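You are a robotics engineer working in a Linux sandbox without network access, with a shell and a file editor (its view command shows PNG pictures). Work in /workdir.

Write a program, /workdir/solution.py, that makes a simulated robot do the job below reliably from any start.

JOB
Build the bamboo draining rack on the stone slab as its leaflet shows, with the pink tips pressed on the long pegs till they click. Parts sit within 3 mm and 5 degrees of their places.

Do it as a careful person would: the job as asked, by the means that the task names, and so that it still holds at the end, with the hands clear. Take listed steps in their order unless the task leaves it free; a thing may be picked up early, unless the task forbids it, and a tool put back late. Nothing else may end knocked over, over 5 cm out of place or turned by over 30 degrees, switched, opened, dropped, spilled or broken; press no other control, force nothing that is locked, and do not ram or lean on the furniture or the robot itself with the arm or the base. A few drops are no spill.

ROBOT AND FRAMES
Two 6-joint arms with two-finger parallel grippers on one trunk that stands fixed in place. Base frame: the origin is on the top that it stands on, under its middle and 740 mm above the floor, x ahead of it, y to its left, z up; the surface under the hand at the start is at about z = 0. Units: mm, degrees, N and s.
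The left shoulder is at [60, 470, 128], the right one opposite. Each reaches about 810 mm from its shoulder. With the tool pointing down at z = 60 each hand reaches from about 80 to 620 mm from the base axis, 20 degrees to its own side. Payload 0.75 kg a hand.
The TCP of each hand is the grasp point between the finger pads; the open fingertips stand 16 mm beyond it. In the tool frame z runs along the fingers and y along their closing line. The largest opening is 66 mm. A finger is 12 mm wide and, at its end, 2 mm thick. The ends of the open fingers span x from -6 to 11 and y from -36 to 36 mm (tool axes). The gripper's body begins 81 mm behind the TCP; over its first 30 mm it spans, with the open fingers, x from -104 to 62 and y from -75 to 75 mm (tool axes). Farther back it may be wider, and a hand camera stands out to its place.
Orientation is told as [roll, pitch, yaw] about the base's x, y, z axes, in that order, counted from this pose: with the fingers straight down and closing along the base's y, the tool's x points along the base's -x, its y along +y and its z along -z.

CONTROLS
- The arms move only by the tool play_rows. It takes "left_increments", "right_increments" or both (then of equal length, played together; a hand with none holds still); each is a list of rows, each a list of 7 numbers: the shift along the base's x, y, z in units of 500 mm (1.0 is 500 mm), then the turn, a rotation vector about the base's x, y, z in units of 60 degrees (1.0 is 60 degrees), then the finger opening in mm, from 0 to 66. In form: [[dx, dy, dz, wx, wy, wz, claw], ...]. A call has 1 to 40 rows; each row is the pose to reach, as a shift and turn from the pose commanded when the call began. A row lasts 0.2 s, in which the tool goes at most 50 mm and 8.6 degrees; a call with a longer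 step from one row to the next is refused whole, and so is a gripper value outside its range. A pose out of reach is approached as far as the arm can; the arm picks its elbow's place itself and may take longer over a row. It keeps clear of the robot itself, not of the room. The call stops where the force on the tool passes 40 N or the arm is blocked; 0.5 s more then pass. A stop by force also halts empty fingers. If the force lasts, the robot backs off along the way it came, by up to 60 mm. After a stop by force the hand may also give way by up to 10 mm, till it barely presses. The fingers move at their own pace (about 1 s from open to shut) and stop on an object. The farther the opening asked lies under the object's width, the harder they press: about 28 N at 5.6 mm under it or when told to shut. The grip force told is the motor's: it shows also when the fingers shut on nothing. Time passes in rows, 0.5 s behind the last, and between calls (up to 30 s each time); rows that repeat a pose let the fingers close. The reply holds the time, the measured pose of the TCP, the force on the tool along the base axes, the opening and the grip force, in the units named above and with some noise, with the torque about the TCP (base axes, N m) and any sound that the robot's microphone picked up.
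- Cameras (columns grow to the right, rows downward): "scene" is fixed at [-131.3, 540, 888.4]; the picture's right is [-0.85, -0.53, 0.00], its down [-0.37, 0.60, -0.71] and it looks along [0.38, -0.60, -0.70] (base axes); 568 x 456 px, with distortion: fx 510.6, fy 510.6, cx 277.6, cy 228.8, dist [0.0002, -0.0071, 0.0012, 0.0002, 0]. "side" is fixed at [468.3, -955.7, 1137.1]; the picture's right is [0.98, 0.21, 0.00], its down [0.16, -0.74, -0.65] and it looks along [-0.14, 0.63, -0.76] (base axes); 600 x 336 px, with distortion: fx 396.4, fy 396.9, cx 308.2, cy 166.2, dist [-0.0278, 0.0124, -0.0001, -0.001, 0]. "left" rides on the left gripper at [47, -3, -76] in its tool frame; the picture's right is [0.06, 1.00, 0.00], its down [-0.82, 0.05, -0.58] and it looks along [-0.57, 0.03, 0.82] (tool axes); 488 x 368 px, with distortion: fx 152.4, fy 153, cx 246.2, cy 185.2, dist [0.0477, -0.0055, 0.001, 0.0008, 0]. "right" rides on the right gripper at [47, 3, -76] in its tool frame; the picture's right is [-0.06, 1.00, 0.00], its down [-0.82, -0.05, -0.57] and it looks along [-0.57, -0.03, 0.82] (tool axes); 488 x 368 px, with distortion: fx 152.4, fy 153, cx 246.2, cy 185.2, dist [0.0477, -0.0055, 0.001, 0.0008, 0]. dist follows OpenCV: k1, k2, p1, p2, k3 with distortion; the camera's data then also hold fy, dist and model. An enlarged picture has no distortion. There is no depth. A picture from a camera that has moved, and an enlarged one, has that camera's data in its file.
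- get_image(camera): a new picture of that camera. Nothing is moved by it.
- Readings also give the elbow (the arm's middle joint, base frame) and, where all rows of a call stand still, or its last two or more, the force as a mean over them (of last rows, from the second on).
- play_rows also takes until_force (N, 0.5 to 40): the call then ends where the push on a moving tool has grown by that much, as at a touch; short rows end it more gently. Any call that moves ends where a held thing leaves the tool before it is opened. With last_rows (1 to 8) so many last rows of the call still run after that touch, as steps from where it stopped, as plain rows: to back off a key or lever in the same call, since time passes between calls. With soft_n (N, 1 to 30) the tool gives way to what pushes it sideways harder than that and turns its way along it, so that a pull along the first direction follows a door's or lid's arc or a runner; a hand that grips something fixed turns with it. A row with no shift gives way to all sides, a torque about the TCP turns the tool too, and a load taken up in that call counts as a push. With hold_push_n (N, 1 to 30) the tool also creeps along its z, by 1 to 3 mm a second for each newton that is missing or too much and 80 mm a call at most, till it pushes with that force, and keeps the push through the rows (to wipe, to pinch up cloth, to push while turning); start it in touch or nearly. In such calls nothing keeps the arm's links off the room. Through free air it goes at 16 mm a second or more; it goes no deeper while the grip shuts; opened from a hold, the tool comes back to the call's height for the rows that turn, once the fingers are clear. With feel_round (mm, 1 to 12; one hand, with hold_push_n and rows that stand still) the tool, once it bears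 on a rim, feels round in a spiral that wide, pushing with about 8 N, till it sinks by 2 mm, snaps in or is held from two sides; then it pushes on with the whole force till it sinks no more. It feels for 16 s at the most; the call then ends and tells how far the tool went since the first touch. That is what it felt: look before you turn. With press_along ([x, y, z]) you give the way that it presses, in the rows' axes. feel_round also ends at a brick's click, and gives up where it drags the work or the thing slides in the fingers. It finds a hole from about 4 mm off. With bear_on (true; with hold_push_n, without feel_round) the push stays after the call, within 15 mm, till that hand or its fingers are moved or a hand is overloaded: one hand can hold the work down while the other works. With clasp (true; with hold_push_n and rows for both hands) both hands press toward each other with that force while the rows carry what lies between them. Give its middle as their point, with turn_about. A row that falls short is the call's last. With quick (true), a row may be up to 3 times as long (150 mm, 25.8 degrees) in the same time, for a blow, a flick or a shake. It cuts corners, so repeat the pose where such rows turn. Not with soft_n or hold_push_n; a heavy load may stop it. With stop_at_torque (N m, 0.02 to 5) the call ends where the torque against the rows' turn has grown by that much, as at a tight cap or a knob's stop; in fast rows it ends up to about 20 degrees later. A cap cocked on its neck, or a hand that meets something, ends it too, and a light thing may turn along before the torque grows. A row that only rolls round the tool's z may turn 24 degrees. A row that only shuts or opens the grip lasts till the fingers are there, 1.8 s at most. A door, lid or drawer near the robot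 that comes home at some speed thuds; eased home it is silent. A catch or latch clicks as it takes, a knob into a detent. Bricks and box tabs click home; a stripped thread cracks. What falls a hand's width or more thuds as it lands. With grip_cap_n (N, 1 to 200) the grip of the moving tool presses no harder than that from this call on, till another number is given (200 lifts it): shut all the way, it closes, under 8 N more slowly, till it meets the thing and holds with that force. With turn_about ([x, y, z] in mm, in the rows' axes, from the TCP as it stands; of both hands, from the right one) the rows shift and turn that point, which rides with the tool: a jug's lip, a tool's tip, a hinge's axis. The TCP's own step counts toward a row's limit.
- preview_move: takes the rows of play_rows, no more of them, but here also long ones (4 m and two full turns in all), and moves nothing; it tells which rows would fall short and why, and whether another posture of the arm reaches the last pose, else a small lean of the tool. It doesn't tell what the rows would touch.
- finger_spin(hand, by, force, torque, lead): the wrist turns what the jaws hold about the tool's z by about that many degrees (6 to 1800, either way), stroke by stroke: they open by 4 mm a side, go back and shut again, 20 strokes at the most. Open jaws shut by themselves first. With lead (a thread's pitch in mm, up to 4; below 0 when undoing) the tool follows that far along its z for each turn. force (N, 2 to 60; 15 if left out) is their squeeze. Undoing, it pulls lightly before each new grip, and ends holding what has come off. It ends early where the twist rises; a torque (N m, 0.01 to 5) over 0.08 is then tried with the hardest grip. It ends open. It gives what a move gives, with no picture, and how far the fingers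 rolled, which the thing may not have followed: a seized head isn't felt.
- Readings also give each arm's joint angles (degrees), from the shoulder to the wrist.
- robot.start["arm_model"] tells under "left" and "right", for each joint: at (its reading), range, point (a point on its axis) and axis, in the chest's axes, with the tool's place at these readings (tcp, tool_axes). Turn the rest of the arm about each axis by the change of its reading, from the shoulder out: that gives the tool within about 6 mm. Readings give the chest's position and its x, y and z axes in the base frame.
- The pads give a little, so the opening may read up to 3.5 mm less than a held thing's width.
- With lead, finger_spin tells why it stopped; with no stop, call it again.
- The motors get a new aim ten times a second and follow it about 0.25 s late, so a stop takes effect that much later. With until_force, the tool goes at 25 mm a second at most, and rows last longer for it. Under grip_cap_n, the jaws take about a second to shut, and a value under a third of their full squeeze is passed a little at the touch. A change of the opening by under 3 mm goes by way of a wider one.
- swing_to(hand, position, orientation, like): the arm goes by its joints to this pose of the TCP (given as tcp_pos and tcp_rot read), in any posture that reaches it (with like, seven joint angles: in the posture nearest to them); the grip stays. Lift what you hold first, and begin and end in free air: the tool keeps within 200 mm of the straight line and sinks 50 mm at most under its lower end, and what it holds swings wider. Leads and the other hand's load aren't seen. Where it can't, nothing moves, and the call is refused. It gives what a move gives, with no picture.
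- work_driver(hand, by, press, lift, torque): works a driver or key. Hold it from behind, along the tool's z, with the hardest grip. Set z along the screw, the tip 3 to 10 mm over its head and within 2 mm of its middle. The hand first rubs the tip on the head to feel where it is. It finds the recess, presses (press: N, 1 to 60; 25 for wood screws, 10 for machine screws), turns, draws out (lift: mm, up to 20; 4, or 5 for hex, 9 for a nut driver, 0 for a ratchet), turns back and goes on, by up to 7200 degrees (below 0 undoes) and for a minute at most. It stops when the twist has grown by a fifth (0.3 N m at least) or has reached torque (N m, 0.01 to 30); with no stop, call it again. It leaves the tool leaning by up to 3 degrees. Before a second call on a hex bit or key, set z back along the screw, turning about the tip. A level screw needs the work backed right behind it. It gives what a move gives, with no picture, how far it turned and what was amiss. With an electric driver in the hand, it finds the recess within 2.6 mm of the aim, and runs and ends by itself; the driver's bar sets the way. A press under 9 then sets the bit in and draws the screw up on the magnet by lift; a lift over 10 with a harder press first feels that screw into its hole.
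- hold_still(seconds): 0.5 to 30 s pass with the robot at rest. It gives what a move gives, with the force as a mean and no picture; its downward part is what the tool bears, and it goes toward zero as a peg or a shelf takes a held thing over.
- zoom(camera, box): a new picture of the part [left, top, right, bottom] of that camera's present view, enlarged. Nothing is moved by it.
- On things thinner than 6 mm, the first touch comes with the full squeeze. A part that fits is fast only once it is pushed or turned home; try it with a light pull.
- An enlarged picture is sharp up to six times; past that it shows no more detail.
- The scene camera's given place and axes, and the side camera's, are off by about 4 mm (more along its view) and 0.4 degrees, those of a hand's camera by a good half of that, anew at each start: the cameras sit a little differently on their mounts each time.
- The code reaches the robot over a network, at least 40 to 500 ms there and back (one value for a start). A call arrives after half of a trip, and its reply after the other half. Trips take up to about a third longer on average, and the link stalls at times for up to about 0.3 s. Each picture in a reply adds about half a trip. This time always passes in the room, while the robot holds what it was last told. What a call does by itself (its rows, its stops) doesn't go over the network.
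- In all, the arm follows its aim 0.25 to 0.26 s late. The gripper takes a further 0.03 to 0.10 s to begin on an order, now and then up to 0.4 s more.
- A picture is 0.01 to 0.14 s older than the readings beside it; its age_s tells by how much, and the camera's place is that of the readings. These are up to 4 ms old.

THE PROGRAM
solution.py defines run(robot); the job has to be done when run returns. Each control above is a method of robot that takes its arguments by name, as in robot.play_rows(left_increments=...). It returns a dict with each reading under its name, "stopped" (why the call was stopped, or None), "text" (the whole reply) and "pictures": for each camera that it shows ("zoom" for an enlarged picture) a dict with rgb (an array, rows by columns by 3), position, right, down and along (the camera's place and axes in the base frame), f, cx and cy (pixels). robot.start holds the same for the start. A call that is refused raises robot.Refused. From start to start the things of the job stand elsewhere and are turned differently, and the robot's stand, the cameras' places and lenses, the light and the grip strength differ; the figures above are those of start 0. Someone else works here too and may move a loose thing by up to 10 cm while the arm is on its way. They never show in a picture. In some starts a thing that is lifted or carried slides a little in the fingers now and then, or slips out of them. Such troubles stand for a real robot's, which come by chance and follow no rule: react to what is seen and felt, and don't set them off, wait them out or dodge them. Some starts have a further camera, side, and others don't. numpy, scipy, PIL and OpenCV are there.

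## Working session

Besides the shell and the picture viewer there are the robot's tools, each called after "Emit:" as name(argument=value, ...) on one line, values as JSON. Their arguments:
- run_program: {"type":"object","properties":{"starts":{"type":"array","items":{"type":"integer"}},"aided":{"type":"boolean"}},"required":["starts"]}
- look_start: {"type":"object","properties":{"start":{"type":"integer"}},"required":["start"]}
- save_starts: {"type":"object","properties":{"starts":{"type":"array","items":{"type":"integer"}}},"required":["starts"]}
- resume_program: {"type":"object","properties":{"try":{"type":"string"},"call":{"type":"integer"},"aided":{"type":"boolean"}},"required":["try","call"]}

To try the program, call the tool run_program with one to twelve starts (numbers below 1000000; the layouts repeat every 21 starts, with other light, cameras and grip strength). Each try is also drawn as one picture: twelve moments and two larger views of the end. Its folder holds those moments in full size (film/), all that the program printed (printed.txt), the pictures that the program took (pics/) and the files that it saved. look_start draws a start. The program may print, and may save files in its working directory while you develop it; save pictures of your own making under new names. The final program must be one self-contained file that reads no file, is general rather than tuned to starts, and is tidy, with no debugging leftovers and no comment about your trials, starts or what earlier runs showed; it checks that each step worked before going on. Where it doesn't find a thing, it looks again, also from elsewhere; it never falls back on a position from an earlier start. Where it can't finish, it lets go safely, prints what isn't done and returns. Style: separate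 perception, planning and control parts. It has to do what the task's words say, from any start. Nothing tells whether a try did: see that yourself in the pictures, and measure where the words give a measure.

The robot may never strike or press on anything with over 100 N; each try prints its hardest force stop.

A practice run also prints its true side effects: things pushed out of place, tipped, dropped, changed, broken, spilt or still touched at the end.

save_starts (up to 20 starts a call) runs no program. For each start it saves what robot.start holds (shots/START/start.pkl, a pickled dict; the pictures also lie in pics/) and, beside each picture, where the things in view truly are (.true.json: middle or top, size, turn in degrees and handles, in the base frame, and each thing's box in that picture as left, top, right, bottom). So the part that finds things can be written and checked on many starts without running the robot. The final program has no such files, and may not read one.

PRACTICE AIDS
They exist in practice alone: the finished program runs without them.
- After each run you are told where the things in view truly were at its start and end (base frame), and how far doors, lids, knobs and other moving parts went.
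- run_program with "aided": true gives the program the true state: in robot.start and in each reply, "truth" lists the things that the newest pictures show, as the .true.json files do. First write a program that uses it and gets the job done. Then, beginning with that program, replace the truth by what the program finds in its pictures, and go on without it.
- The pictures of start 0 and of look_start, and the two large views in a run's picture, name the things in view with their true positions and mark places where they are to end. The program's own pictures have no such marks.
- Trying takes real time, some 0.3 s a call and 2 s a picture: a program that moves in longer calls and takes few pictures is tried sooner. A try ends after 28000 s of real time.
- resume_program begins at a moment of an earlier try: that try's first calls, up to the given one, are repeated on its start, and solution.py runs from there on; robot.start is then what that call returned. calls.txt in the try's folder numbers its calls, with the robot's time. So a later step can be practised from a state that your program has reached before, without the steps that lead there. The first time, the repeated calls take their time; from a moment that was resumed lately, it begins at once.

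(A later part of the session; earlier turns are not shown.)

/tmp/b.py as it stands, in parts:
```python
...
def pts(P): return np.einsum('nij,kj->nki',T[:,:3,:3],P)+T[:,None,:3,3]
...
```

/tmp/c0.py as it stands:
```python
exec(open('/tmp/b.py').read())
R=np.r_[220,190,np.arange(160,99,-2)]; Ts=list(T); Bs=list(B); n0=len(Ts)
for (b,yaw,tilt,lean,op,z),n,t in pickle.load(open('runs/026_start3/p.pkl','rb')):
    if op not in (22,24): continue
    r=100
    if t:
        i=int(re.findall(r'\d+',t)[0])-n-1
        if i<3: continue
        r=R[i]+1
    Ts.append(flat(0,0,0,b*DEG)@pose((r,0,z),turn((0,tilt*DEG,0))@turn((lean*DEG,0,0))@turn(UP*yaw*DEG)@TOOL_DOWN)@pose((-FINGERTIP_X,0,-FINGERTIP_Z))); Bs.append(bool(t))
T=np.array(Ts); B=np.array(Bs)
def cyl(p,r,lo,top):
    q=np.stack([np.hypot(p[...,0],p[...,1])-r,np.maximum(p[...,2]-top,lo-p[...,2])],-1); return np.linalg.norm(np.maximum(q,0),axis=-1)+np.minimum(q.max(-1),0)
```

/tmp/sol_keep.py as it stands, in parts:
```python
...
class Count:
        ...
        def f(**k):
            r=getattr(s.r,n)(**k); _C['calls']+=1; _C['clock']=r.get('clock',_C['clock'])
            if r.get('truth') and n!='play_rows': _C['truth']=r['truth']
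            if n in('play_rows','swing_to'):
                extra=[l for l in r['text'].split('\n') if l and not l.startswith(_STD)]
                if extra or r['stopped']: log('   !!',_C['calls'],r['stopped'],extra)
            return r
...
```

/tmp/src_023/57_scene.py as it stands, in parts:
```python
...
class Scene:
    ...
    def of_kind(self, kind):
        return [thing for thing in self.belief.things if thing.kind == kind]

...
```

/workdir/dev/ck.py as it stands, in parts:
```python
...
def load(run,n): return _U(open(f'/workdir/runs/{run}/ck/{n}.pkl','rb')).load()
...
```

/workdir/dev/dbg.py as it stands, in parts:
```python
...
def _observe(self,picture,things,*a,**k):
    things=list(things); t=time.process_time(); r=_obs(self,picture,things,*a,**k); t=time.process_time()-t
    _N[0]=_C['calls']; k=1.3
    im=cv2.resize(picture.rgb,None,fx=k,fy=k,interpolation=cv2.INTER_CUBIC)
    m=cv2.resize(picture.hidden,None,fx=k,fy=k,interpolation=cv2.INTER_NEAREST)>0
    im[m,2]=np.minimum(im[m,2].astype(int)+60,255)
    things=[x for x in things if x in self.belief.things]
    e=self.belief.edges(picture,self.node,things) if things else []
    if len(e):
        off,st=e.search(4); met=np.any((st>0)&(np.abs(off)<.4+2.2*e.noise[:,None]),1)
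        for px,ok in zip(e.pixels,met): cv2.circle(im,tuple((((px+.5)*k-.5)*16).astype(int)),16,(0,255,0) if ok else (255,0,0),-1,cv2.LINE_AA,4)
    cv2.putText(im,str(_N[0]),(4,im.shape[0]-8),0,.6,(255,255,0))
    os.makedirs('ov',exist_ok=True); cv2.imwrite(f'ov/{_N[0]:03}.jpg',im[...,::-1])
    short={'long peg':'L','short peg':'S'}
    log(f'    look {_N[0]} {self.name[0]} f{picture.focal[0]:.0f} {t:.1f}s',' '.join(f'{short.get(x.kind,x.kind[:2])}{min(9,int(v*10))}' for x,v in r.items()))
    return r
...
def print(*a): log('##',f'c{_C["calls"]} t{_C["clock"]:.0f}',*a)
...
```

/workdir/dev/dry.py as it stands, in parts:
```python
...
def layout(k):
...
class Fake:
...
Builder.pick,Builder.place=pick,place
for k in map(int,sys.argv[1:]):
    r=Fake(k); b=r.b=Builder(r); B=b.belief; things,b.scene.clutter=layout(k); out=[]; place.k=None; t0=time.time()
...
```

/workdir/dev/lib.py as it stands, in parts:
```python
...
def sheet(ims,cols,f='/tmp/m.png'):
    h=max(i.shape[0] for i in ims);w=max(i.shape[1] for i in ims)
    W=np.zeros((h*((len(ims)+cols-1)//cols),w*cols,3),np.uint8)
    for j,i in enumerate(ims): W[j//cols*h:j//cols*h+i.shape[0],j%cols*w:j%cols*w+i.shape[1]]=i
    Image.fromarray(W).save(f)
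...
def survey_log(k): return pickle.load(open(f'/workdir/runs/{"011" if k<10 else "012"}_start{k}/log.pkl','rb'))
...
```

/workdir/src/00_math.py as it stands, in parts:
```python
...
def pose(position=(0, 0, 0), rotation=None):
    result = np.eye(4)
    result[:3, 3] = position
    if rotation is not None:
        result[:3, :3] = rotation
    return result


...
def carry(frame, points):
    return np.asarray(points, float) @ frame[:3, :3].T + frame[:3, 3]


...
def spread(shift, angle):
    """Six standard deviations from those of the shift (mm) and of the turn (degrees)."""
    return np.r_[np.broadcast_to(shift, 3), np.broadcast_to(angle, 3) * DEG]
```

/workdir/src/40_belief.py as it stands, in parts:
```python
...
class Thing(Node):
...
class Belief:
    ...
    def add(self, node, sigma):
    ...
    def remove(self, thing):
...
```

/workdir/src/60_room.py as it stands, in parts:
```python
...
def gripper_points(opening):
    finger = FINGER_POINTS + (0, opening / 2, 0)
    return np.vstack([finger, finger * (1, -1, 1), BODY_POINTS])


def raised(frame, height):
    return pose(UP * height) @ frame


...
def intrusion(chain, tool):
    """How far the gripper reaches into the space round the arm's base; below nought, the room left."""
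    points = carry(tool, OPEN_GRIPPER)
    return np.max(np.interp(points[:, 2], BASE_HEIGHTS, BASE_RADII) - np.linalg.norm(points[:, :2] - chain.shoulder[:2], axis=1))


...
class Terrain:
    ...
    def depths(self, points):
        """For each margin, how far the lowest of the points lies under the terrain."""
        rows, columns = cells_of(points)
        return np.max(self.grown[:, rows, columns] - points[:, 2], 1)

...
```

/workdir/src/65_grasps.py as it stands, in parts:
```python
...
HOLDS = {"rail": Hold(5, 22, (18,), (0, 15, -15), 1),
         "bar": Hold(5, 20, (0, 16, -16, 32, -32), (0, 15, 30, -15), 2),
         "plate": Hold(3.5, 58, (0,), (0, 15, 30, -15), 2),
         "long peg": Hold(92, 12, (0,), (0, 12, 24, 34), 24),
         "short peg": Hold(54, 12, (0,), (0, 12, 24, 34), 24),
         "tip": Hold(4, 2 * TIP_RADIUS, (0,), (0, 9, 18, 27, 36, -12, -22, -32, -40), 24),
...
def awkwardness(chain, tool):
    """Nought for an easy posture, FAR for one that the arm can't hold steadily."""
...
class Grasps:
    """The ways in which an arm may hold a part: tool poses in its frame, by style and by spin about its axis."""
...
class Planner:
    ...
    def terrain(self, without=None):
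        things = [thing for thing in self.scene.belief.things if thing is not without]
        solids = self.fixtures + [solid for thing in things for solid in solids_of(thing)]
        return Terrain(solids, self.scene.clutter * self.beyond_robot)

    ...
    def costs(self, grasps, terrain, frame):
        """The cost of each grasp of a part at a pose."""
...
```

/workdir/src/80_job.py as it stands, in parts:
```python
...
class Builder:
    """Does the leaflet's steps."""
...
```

```bash
cd /workdir && cat > /tmp/c.py <<'E'
src=open('/workdir/dev/dry.py').read(); exec(src[:src.index('for k in map')])
ims=[]
for k in (5,9,10):
    r=Fake(k); b=r.b=Builder(r); B=b.belief; things,b.scene.clutter=layout(k)
    for kind,v,p in things: B.add(Thing(kind,v,None if p is None else B.things[p]),spread(1,1))
    for t in b.scene.of_kind('long peg'): B.remove(t)
    arm=b.arms[0]; tip=min(b.scene.of_kind('tip'),key=lambda t:np.linalg.norm(t.pose()[:2,3]-(60,-470)))
    ter=b.planner.terrain(tip); G=Grasps(arm,tip); C=b.planner.costs(G,ter,tip.pose())
    print(k,tip.pose()[:2,3],b.scene.of_kind('holder')[0].pose()[:2,3])
    for i in np.argsort(C.ravel())[:6]:
        s,j=np.unravel_index(i,C.shape); T=tip.pose()@G.poses[s][j]
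        print('  ',HOLDS['tip'].tilts[s],j*15,f'cost {C[s,j]:.1f} awk {awkwardness(arm.chain,T):.1f} intr {intrusion(arm.chain,T):.0f} {intrusion(arm.chain,raised(T,26)):.0f}',ter.depths(carry(T,gripper_points(27))).round())
    im=cv2.applyColorMap(np.clip(b.planner.terrain().grown[0]*2,0,255).astype(np.uint8),cv2.COLORMAP_JET)[60:220,30:190,::-1][::-1,::-1]
    ims.append(cv2.resize(im,None,fx=3,fy=3,interpolation=cv2.INTER_NEAREST))
sheet(ims,3)
E
python3 /tmp/c.py
```

```text
5 [ 203.33 -450.17] [ 308.34 -383.37]
   18 210 cost 37.2 awk 4.4 intr 5 4 [12. 18. 18. 20. 44.]
   -32 45 cost 56.3 awk 2.7 intr -4 3 [22. 22. 22. 47. 55.]
   -22 30 cost 65.7 awk 0.6 intr -7 -4 [27. 27. 39. 39. 56.]
   36 225 cost 72.8 awk 3.7 intr -2 3 [29. 29. 29. 48. 55.]
   27 210 cost 76.6 awk 1.6 intr -8 -4 [32. 32. 32. 40. 49.]
   -22 345 cost 79.6 awk 0.7 intr -7 -3 [ 33.  95.  99. 103. 103.]
9 [ 185.83 -433.83] [ 225.03 -345.96]
   -40 345 cost 12.3 awk 2.8 intr -5 3 [ 1.  9.  9. 16. 85.]
   -22 0 cost 28.3 awk 4.3 intr 6 4 [ 9.  9.  9. 33. 56.]
   -22 15 cost 38.1 awk 3.2 intr 4 -6 [ 7. 36. 39. 47. 64.]
   -32 0 cost 50.2 awk 0.7 intr -13 -4 [21. 21. 21. 37. 62.]
   -40 0 cost 56.3 awk 0.0 intr -14 -10 [24. 24. 24. 47. 62.]
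   -32 15 cost 68.1 awk 0.0 intr -17 -13 [26. 39. 54. 54. 68.]
10 [ 201.64 -501.39] [ 285.26 -368.79]
   -40 30 cost 78.0 awk 2.3 intr -7 2 [ 31.  57.  57.  98. 106.]
   -32 345 cost 84.0 awk 0.0 intr -31 -26 [131. 131. 132. 142. 149.]
   -40 345 cost 84.0 awk 0.0 intr -36 -31 [136. 149. 149. 149. 155.]
   -22 345 cost 84.0 awk 0.0 intr -10 -18 [115. 121. 130. 138. 146.]
   -32 0 cost 84.0 awk 0.0 intr -28 -19 [102. 102. 112. 125. 149.]
   -40 0 cost 84.0 awk 0.0 intr -30 -25 [103. 103. 111. 128. 151.]
```

View /tmp/m.png

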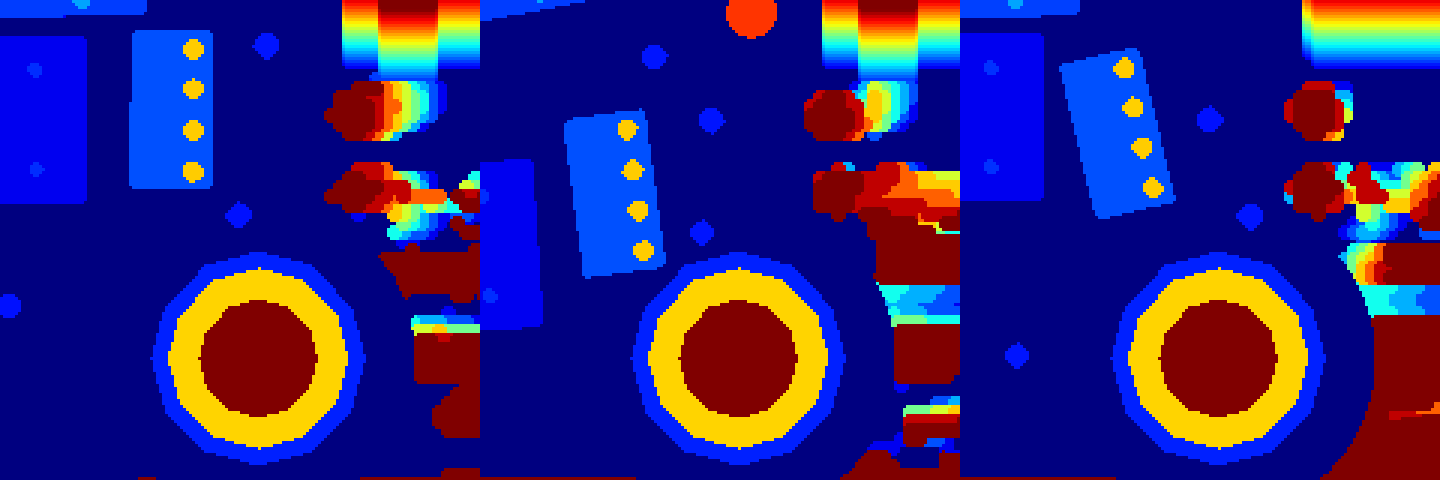

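```bash
cd /workdir && cat > /tmp/c.py <<'E'
exec(open('/workdir/dev/lib.py').read())
S,log=survey_log(10); pics=[r['pictures'][k['camera']]['rgb'] for n,k,r in log if n=='get_image']
ims=[cv2.resize(pics[0],None,fx=1.5,fy=1.5)]
for k in (10,):
    st=pickle.load(open(f'shots/{k}/start.pkl','rb')); print(st['pictures'].keys())
st=pickle.load(open('shots/0/start.pkl','rb'))
ims.append(cv2.resize(st['pictures']['side']['rgb'][150:336,100:350],None,fx=3,fy=3,interpolation=cv2.INTER_CUBIC))
st=pickle.load(open('shots/10/start.pkl','rb'))
ims.append(cv2.resize(st['pictures']['scene']['rgb'][0:185,200:450],None,fx=3,fy=3,interpolation=cv2.INTER_CUBIC))
ims.append(cv2.resize(pics[2],None,fx=1.5,fy=1.5))
sheet(ims,2)
E
python3 /tmp/c.py
```

```text
dict_keys(['scene', 'right', 'left', 'side'])
```

View /tmp/m.png

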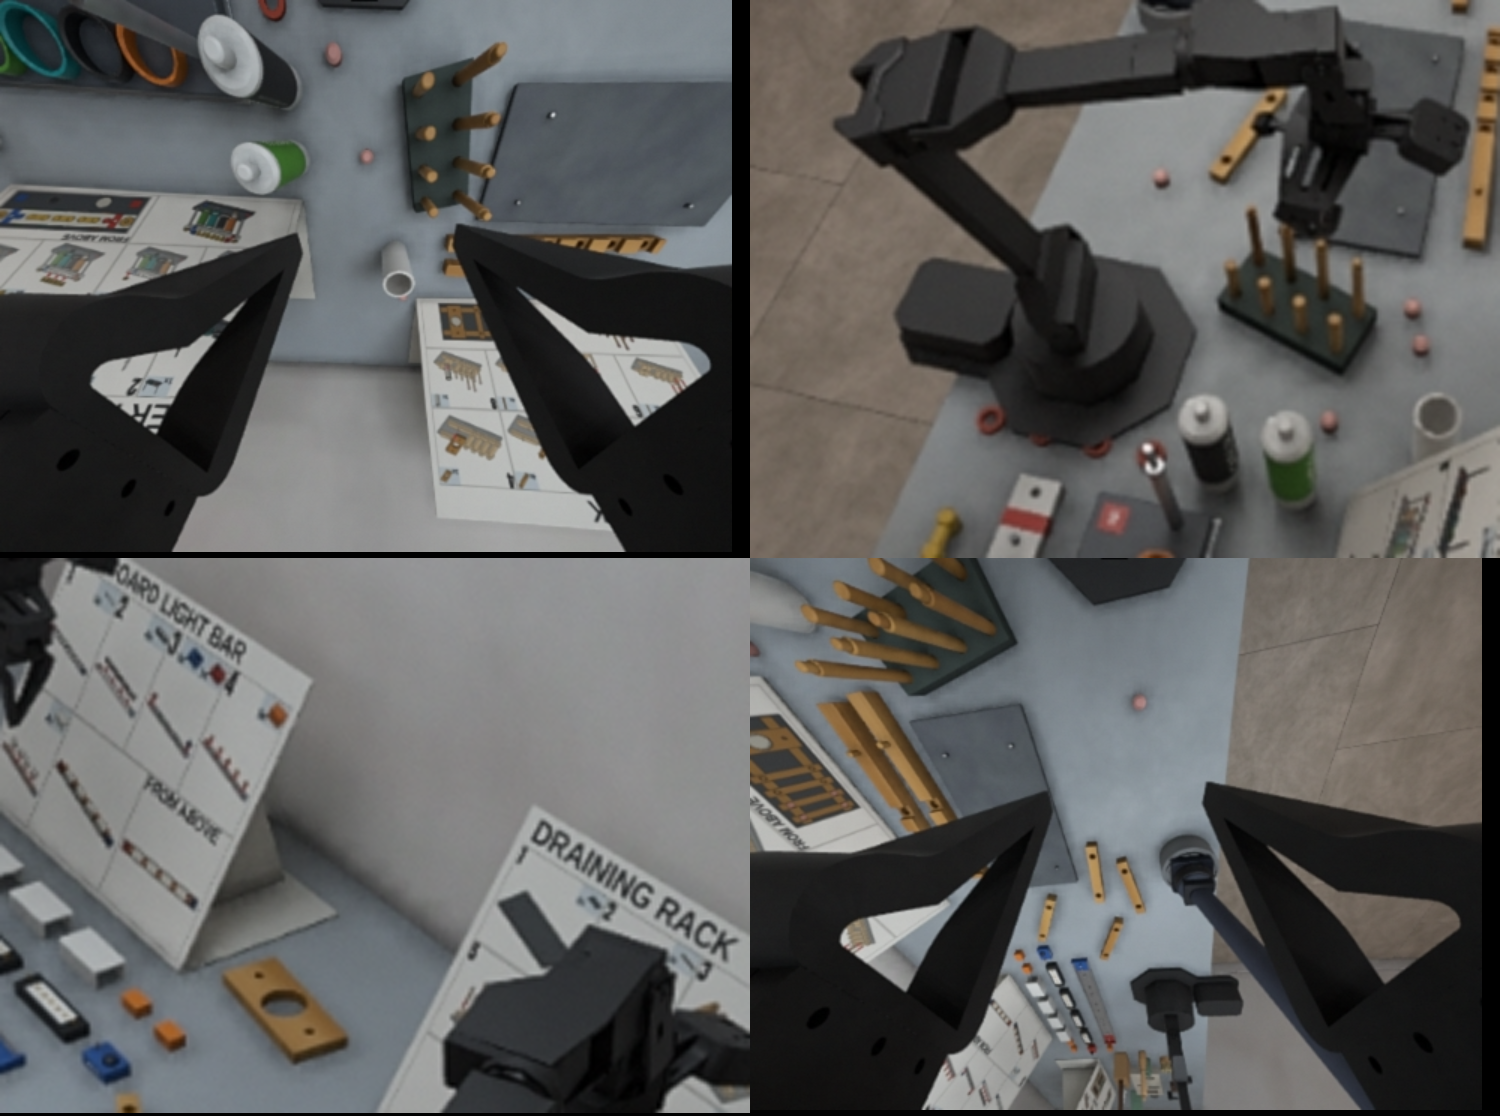

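```bash
cd /workdir && cat > /tmp/c.py <<'E'
exec(open('/tmp/c0.py').read())
def fitb(name,f,x0,lo,hi):
    def res(x):
        d=f(x); return np.where(B,d,np.minimum(d,0))
    best=None; rng=np.random.default_rng(0)
    for i in range(4):
        s=least_squares(res,np.clip(np.array(x0,float)+rng.normal(size=len(x0))*4*(i>0),np.array(lo)+.1,np.array(hi)-.1),bounds=(lo,hi),loss='soft_l1',f_scale=1.5,max_nfev=40)
        if best is None or s.cost<best.cost: best=s
    e=res(best.x); print(name,best.x.round(0),'pct',np.percentile(np.abs(e[B]),[50,90,99]).round(1),'min',e.min().round(1),'max',e.max().round(1), 'radial',np.percentile(np.abs(e[n0:]),[50,90,100]).round(1))
for cam in (1,0):
  for op in (58,66):
    P=gripper_points(op)
    if not cam: P=P[~((P[:,0]>25)&(P[:,2]>-95))]
    G=pts(P)
    fitb(f'cam{cam} op{op}',lambda x:np.minimum(cyl(G,x[0],x[1],x[2]),cyl(G,x[3],0,x[4])).min(1),[123,76,85,50,150],[60,-20,50,20,100],[135,84,100,90,250])
P=gripper_points(66); P=P[~((P[:,0]>25)&(P[:,2]>-95))]; G=pts(P)
for z,r in [((50,72,90,94,165,200),(90,129,129,60,60,0)),((50,72,92,96,165,200),(90,129,129,60,60,0))]:
    d=(np.interp(G[...,2],z,r)-np.hypot(G[...,0],G[...,1])).max(1)
    print('blocked',np.percentile(d[B],[0,1,2,10,50,90,100]).round(1),'radial',np.percentile(d[n0:][B[n0:]],[0,10,50,90,100]).round(1))
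E
python3 /tmp/c.py
```

```text
cam1 op58 [135.  84.  87.  47. 131.] pct [1.1 2.7 5.1] min -4.0 max 6.3 radial [1.1 2.5 5.1]
cam1 op66 [134.  84.  87.  30. 165.] pct [1.1 2.6 5. ] min -1.6 max 5.3 radial [1.2 2.5 5.2]
cam0 op58 [135.  84.  87.  47. 131.] pct [1.1 2.9 5.1] min -4.0 max 6.3 radial [1.1 2.5 5.1]
cam0 op66 [135.  84.  87.  49. 128.] pct [1.1 2.8 5.2] min -2.4 max 8.3 radial [1.2 2.6 5.2]
blocked [-10.6  -2.3   0.2  11.7  30.3  41.4  54.9] radial [-10.6   3.4  11.5  36.6  48.6]
blocked [-10.6  -1.2   4.1  14.3  32.5  43.3  56.9] radial [-10.6   3.4  11.9  36.6  48.6]
```

```bash
cd /workdir && wc -l src/* && cat src/60_room.py
```

```text
    88 src/00_math.py
   236 src/10_shapes.py
   169 src/20_edges.py
    72 src/30_chain.py
   247 src/40_belief.py
   159 src/50_eyes.py
   256 src/55_find.py
   127 src/57_scene.py
    42 src/58_seats.py
    94 src/60_room.py
   207 src/65_grasps.py
   169 src/70_arm.py
   431 src/80_job.py
  2297 total

# ======================================================================== planning: room to move

def finger_points():
    """One finger in slices, in tool axes, with y counted from its pad."""
    levels, slices = (-81, -57, -42, FINGERTIP_Z), []
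    bounds = ((-27.5, -27.5, -22, -1), (7, 7, 5.8, 0), (24, 24, 24.5, 9), (42, 32.5, 31.5, 2))
    for z in (FINGERTIP_Z, 8, 0, -10, -20, -31, -42, -57, -70):
        x0, y0, x1, y1 = (np.interp(z, levels, bound) for bound in bounds)
        slices.append(box_points((x0, y0, z), (x1, y1, z), 8))
    return np.vstack(slices)


HIGHEST = 330.0
FINGER_POINTS = finger_points()
BODY_POINTS = np.vstack([box_points((-23, -76, -98), (23, 76, -74), 12), box_points((23, -11, -93), (63, 11, -71), 11),
                         carry(pose((-82.5, 0, -102), turn((0, 24 * DEG, 0))), box_points((-23, -22, -24), (23, 22, 0), 12)),
                         box_points((-60, -22, -134), (-36, 22, -110), 12), box_points((-36, -24, -134), (-24, 24, -80), 14),
                         box_points((-42, -42, -230), (42, 42, -134), 28)])


def gripper_points(opening):
    finger = FINGER_POINTS + (0, opening / 2, 0)
    return np.vstack([finger, finger * (1, -1, 1), BODY_POINTS])


def raised(frame, height):
    return pose(UP * height) @ frame


# The radius, by height, that the robot keeps clear of the open gripper round an arm's base.
BASE_HEIGHTS, BASE_RADII = (30, 72, 94, 140, 175, 230), (108, 131, 131, 62, 62, 0)
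OPEN_GRIPPER = gripper_points(WIDE_OPEN)


def intrusion(chain, tool):
    """How far the gripper reaches into the space round the arm's base; below nought, the room left."""
    points = carry(tool, OPEN_GRIPPER)
    return np.max(np.interp(points[:, 2], BASE_HEIGHTS, BASE_RADII) - np.linalg.norm(points[:, :2] - chain.shoulder[:2], axis=1))


def attainable(chain, tool):
    """The pose itself, or one moved level till it is neither too near the arm's base nor too far from it."""
    outward = unit((tool[:3, 3] - chain.shoulder) * (1, 1, 0))
    for _ in range(2):
        tool = pose(outward * max(intrusion(chain, tool), 0)) @ tool
    return chain.within_reach(tool)


class Terrain:
    """The height of everything on the table, on a grid, grown sideways by several margins."""

    MARGINS, WEIGHTS = (3, 6, 9, 15, 24), np.array([20, 5, 2, 0.7, 0.3])

    def __init__(self, solids, clutter):
        height = np.zeros(CELLS, np.float32)
        for corners in sorted(solids, key=lambda corners: corners[:, 2].max()):
            outline = np.rint(16 * (corners[:, 1::-1] - CORNER[::-1]) / CELL).astype(np.int32)
            cv2.fillConvexPoly(height, cv2.convexHull(outline), float(corners[:, 2].max()), cv2.LINE_8, 4)
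        height = np.maximum(height, clutter)
        self.grown = np.array([cv2.dilate(height, disc(margin / CELL)) for margin in self.MARGINS])

    def depths(self, points):
        """For each margin, how far the lowest of the points lies under the terrain."""
        rows, columns = cells_of(points)
        return np.max(self.grown[:, rows, columns] - points[:, 2], 1)

    def crowding(self, points):
        """Nought where the points have room, more as they come near things or into them."""
        return float(self.WEIGHTS @ np.clip(self.depths(points) / 12, 0, 3))

    def lift(self, points):
        """How far the points have to rise to pass well over everything."""
        return float(self.depths(points)[-1]) + 16


def route(arm, terrain, points, goal):
    """True tool poses to a goal: straight up, across above everything, straight down."""
    start = arm.tool()
    first, last = arm.joints_for(start), arm.joints_for(goal)
    sweep = np.linalg.norm(carry(goal, points) - carry(start, points), axis=1).max()
    count = int(max(sweep / 36, np.abs(last - first).max() / (7 * DEG))) + 1
    tools = [start] + [arm.tool_at(first + (last - first) * i / count) for i in range(1, count)] + [goal]
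    for _ in range(2):
        level = min(max(tool[2, 3] + terrain.lift(carry(tool, points)) for tool in tools), HIGHEST)
        tools = [attainable(arm.chain, raised(tool, max(level - tool[2, 3], 0))) for tool in tools]
    return rise(arm, start, tools[0][2, 3]) + tools + rise(arm, goal, tools[-1][2, 3])[::-1] + [goal]


def rise(arm, tool, level):
    """Poses from just above the tool's up to a level, in steps that start gently."""
    height = level - tool[2, 3]
    steps = [step for step in (6, 16, 32, 52, 74, 98, 125, 160, 200, 240, 280) if step < height] + [height] * int(height > 3)
    return [attainable(arm.chain, raised(tool, step)) for step in steps]
```

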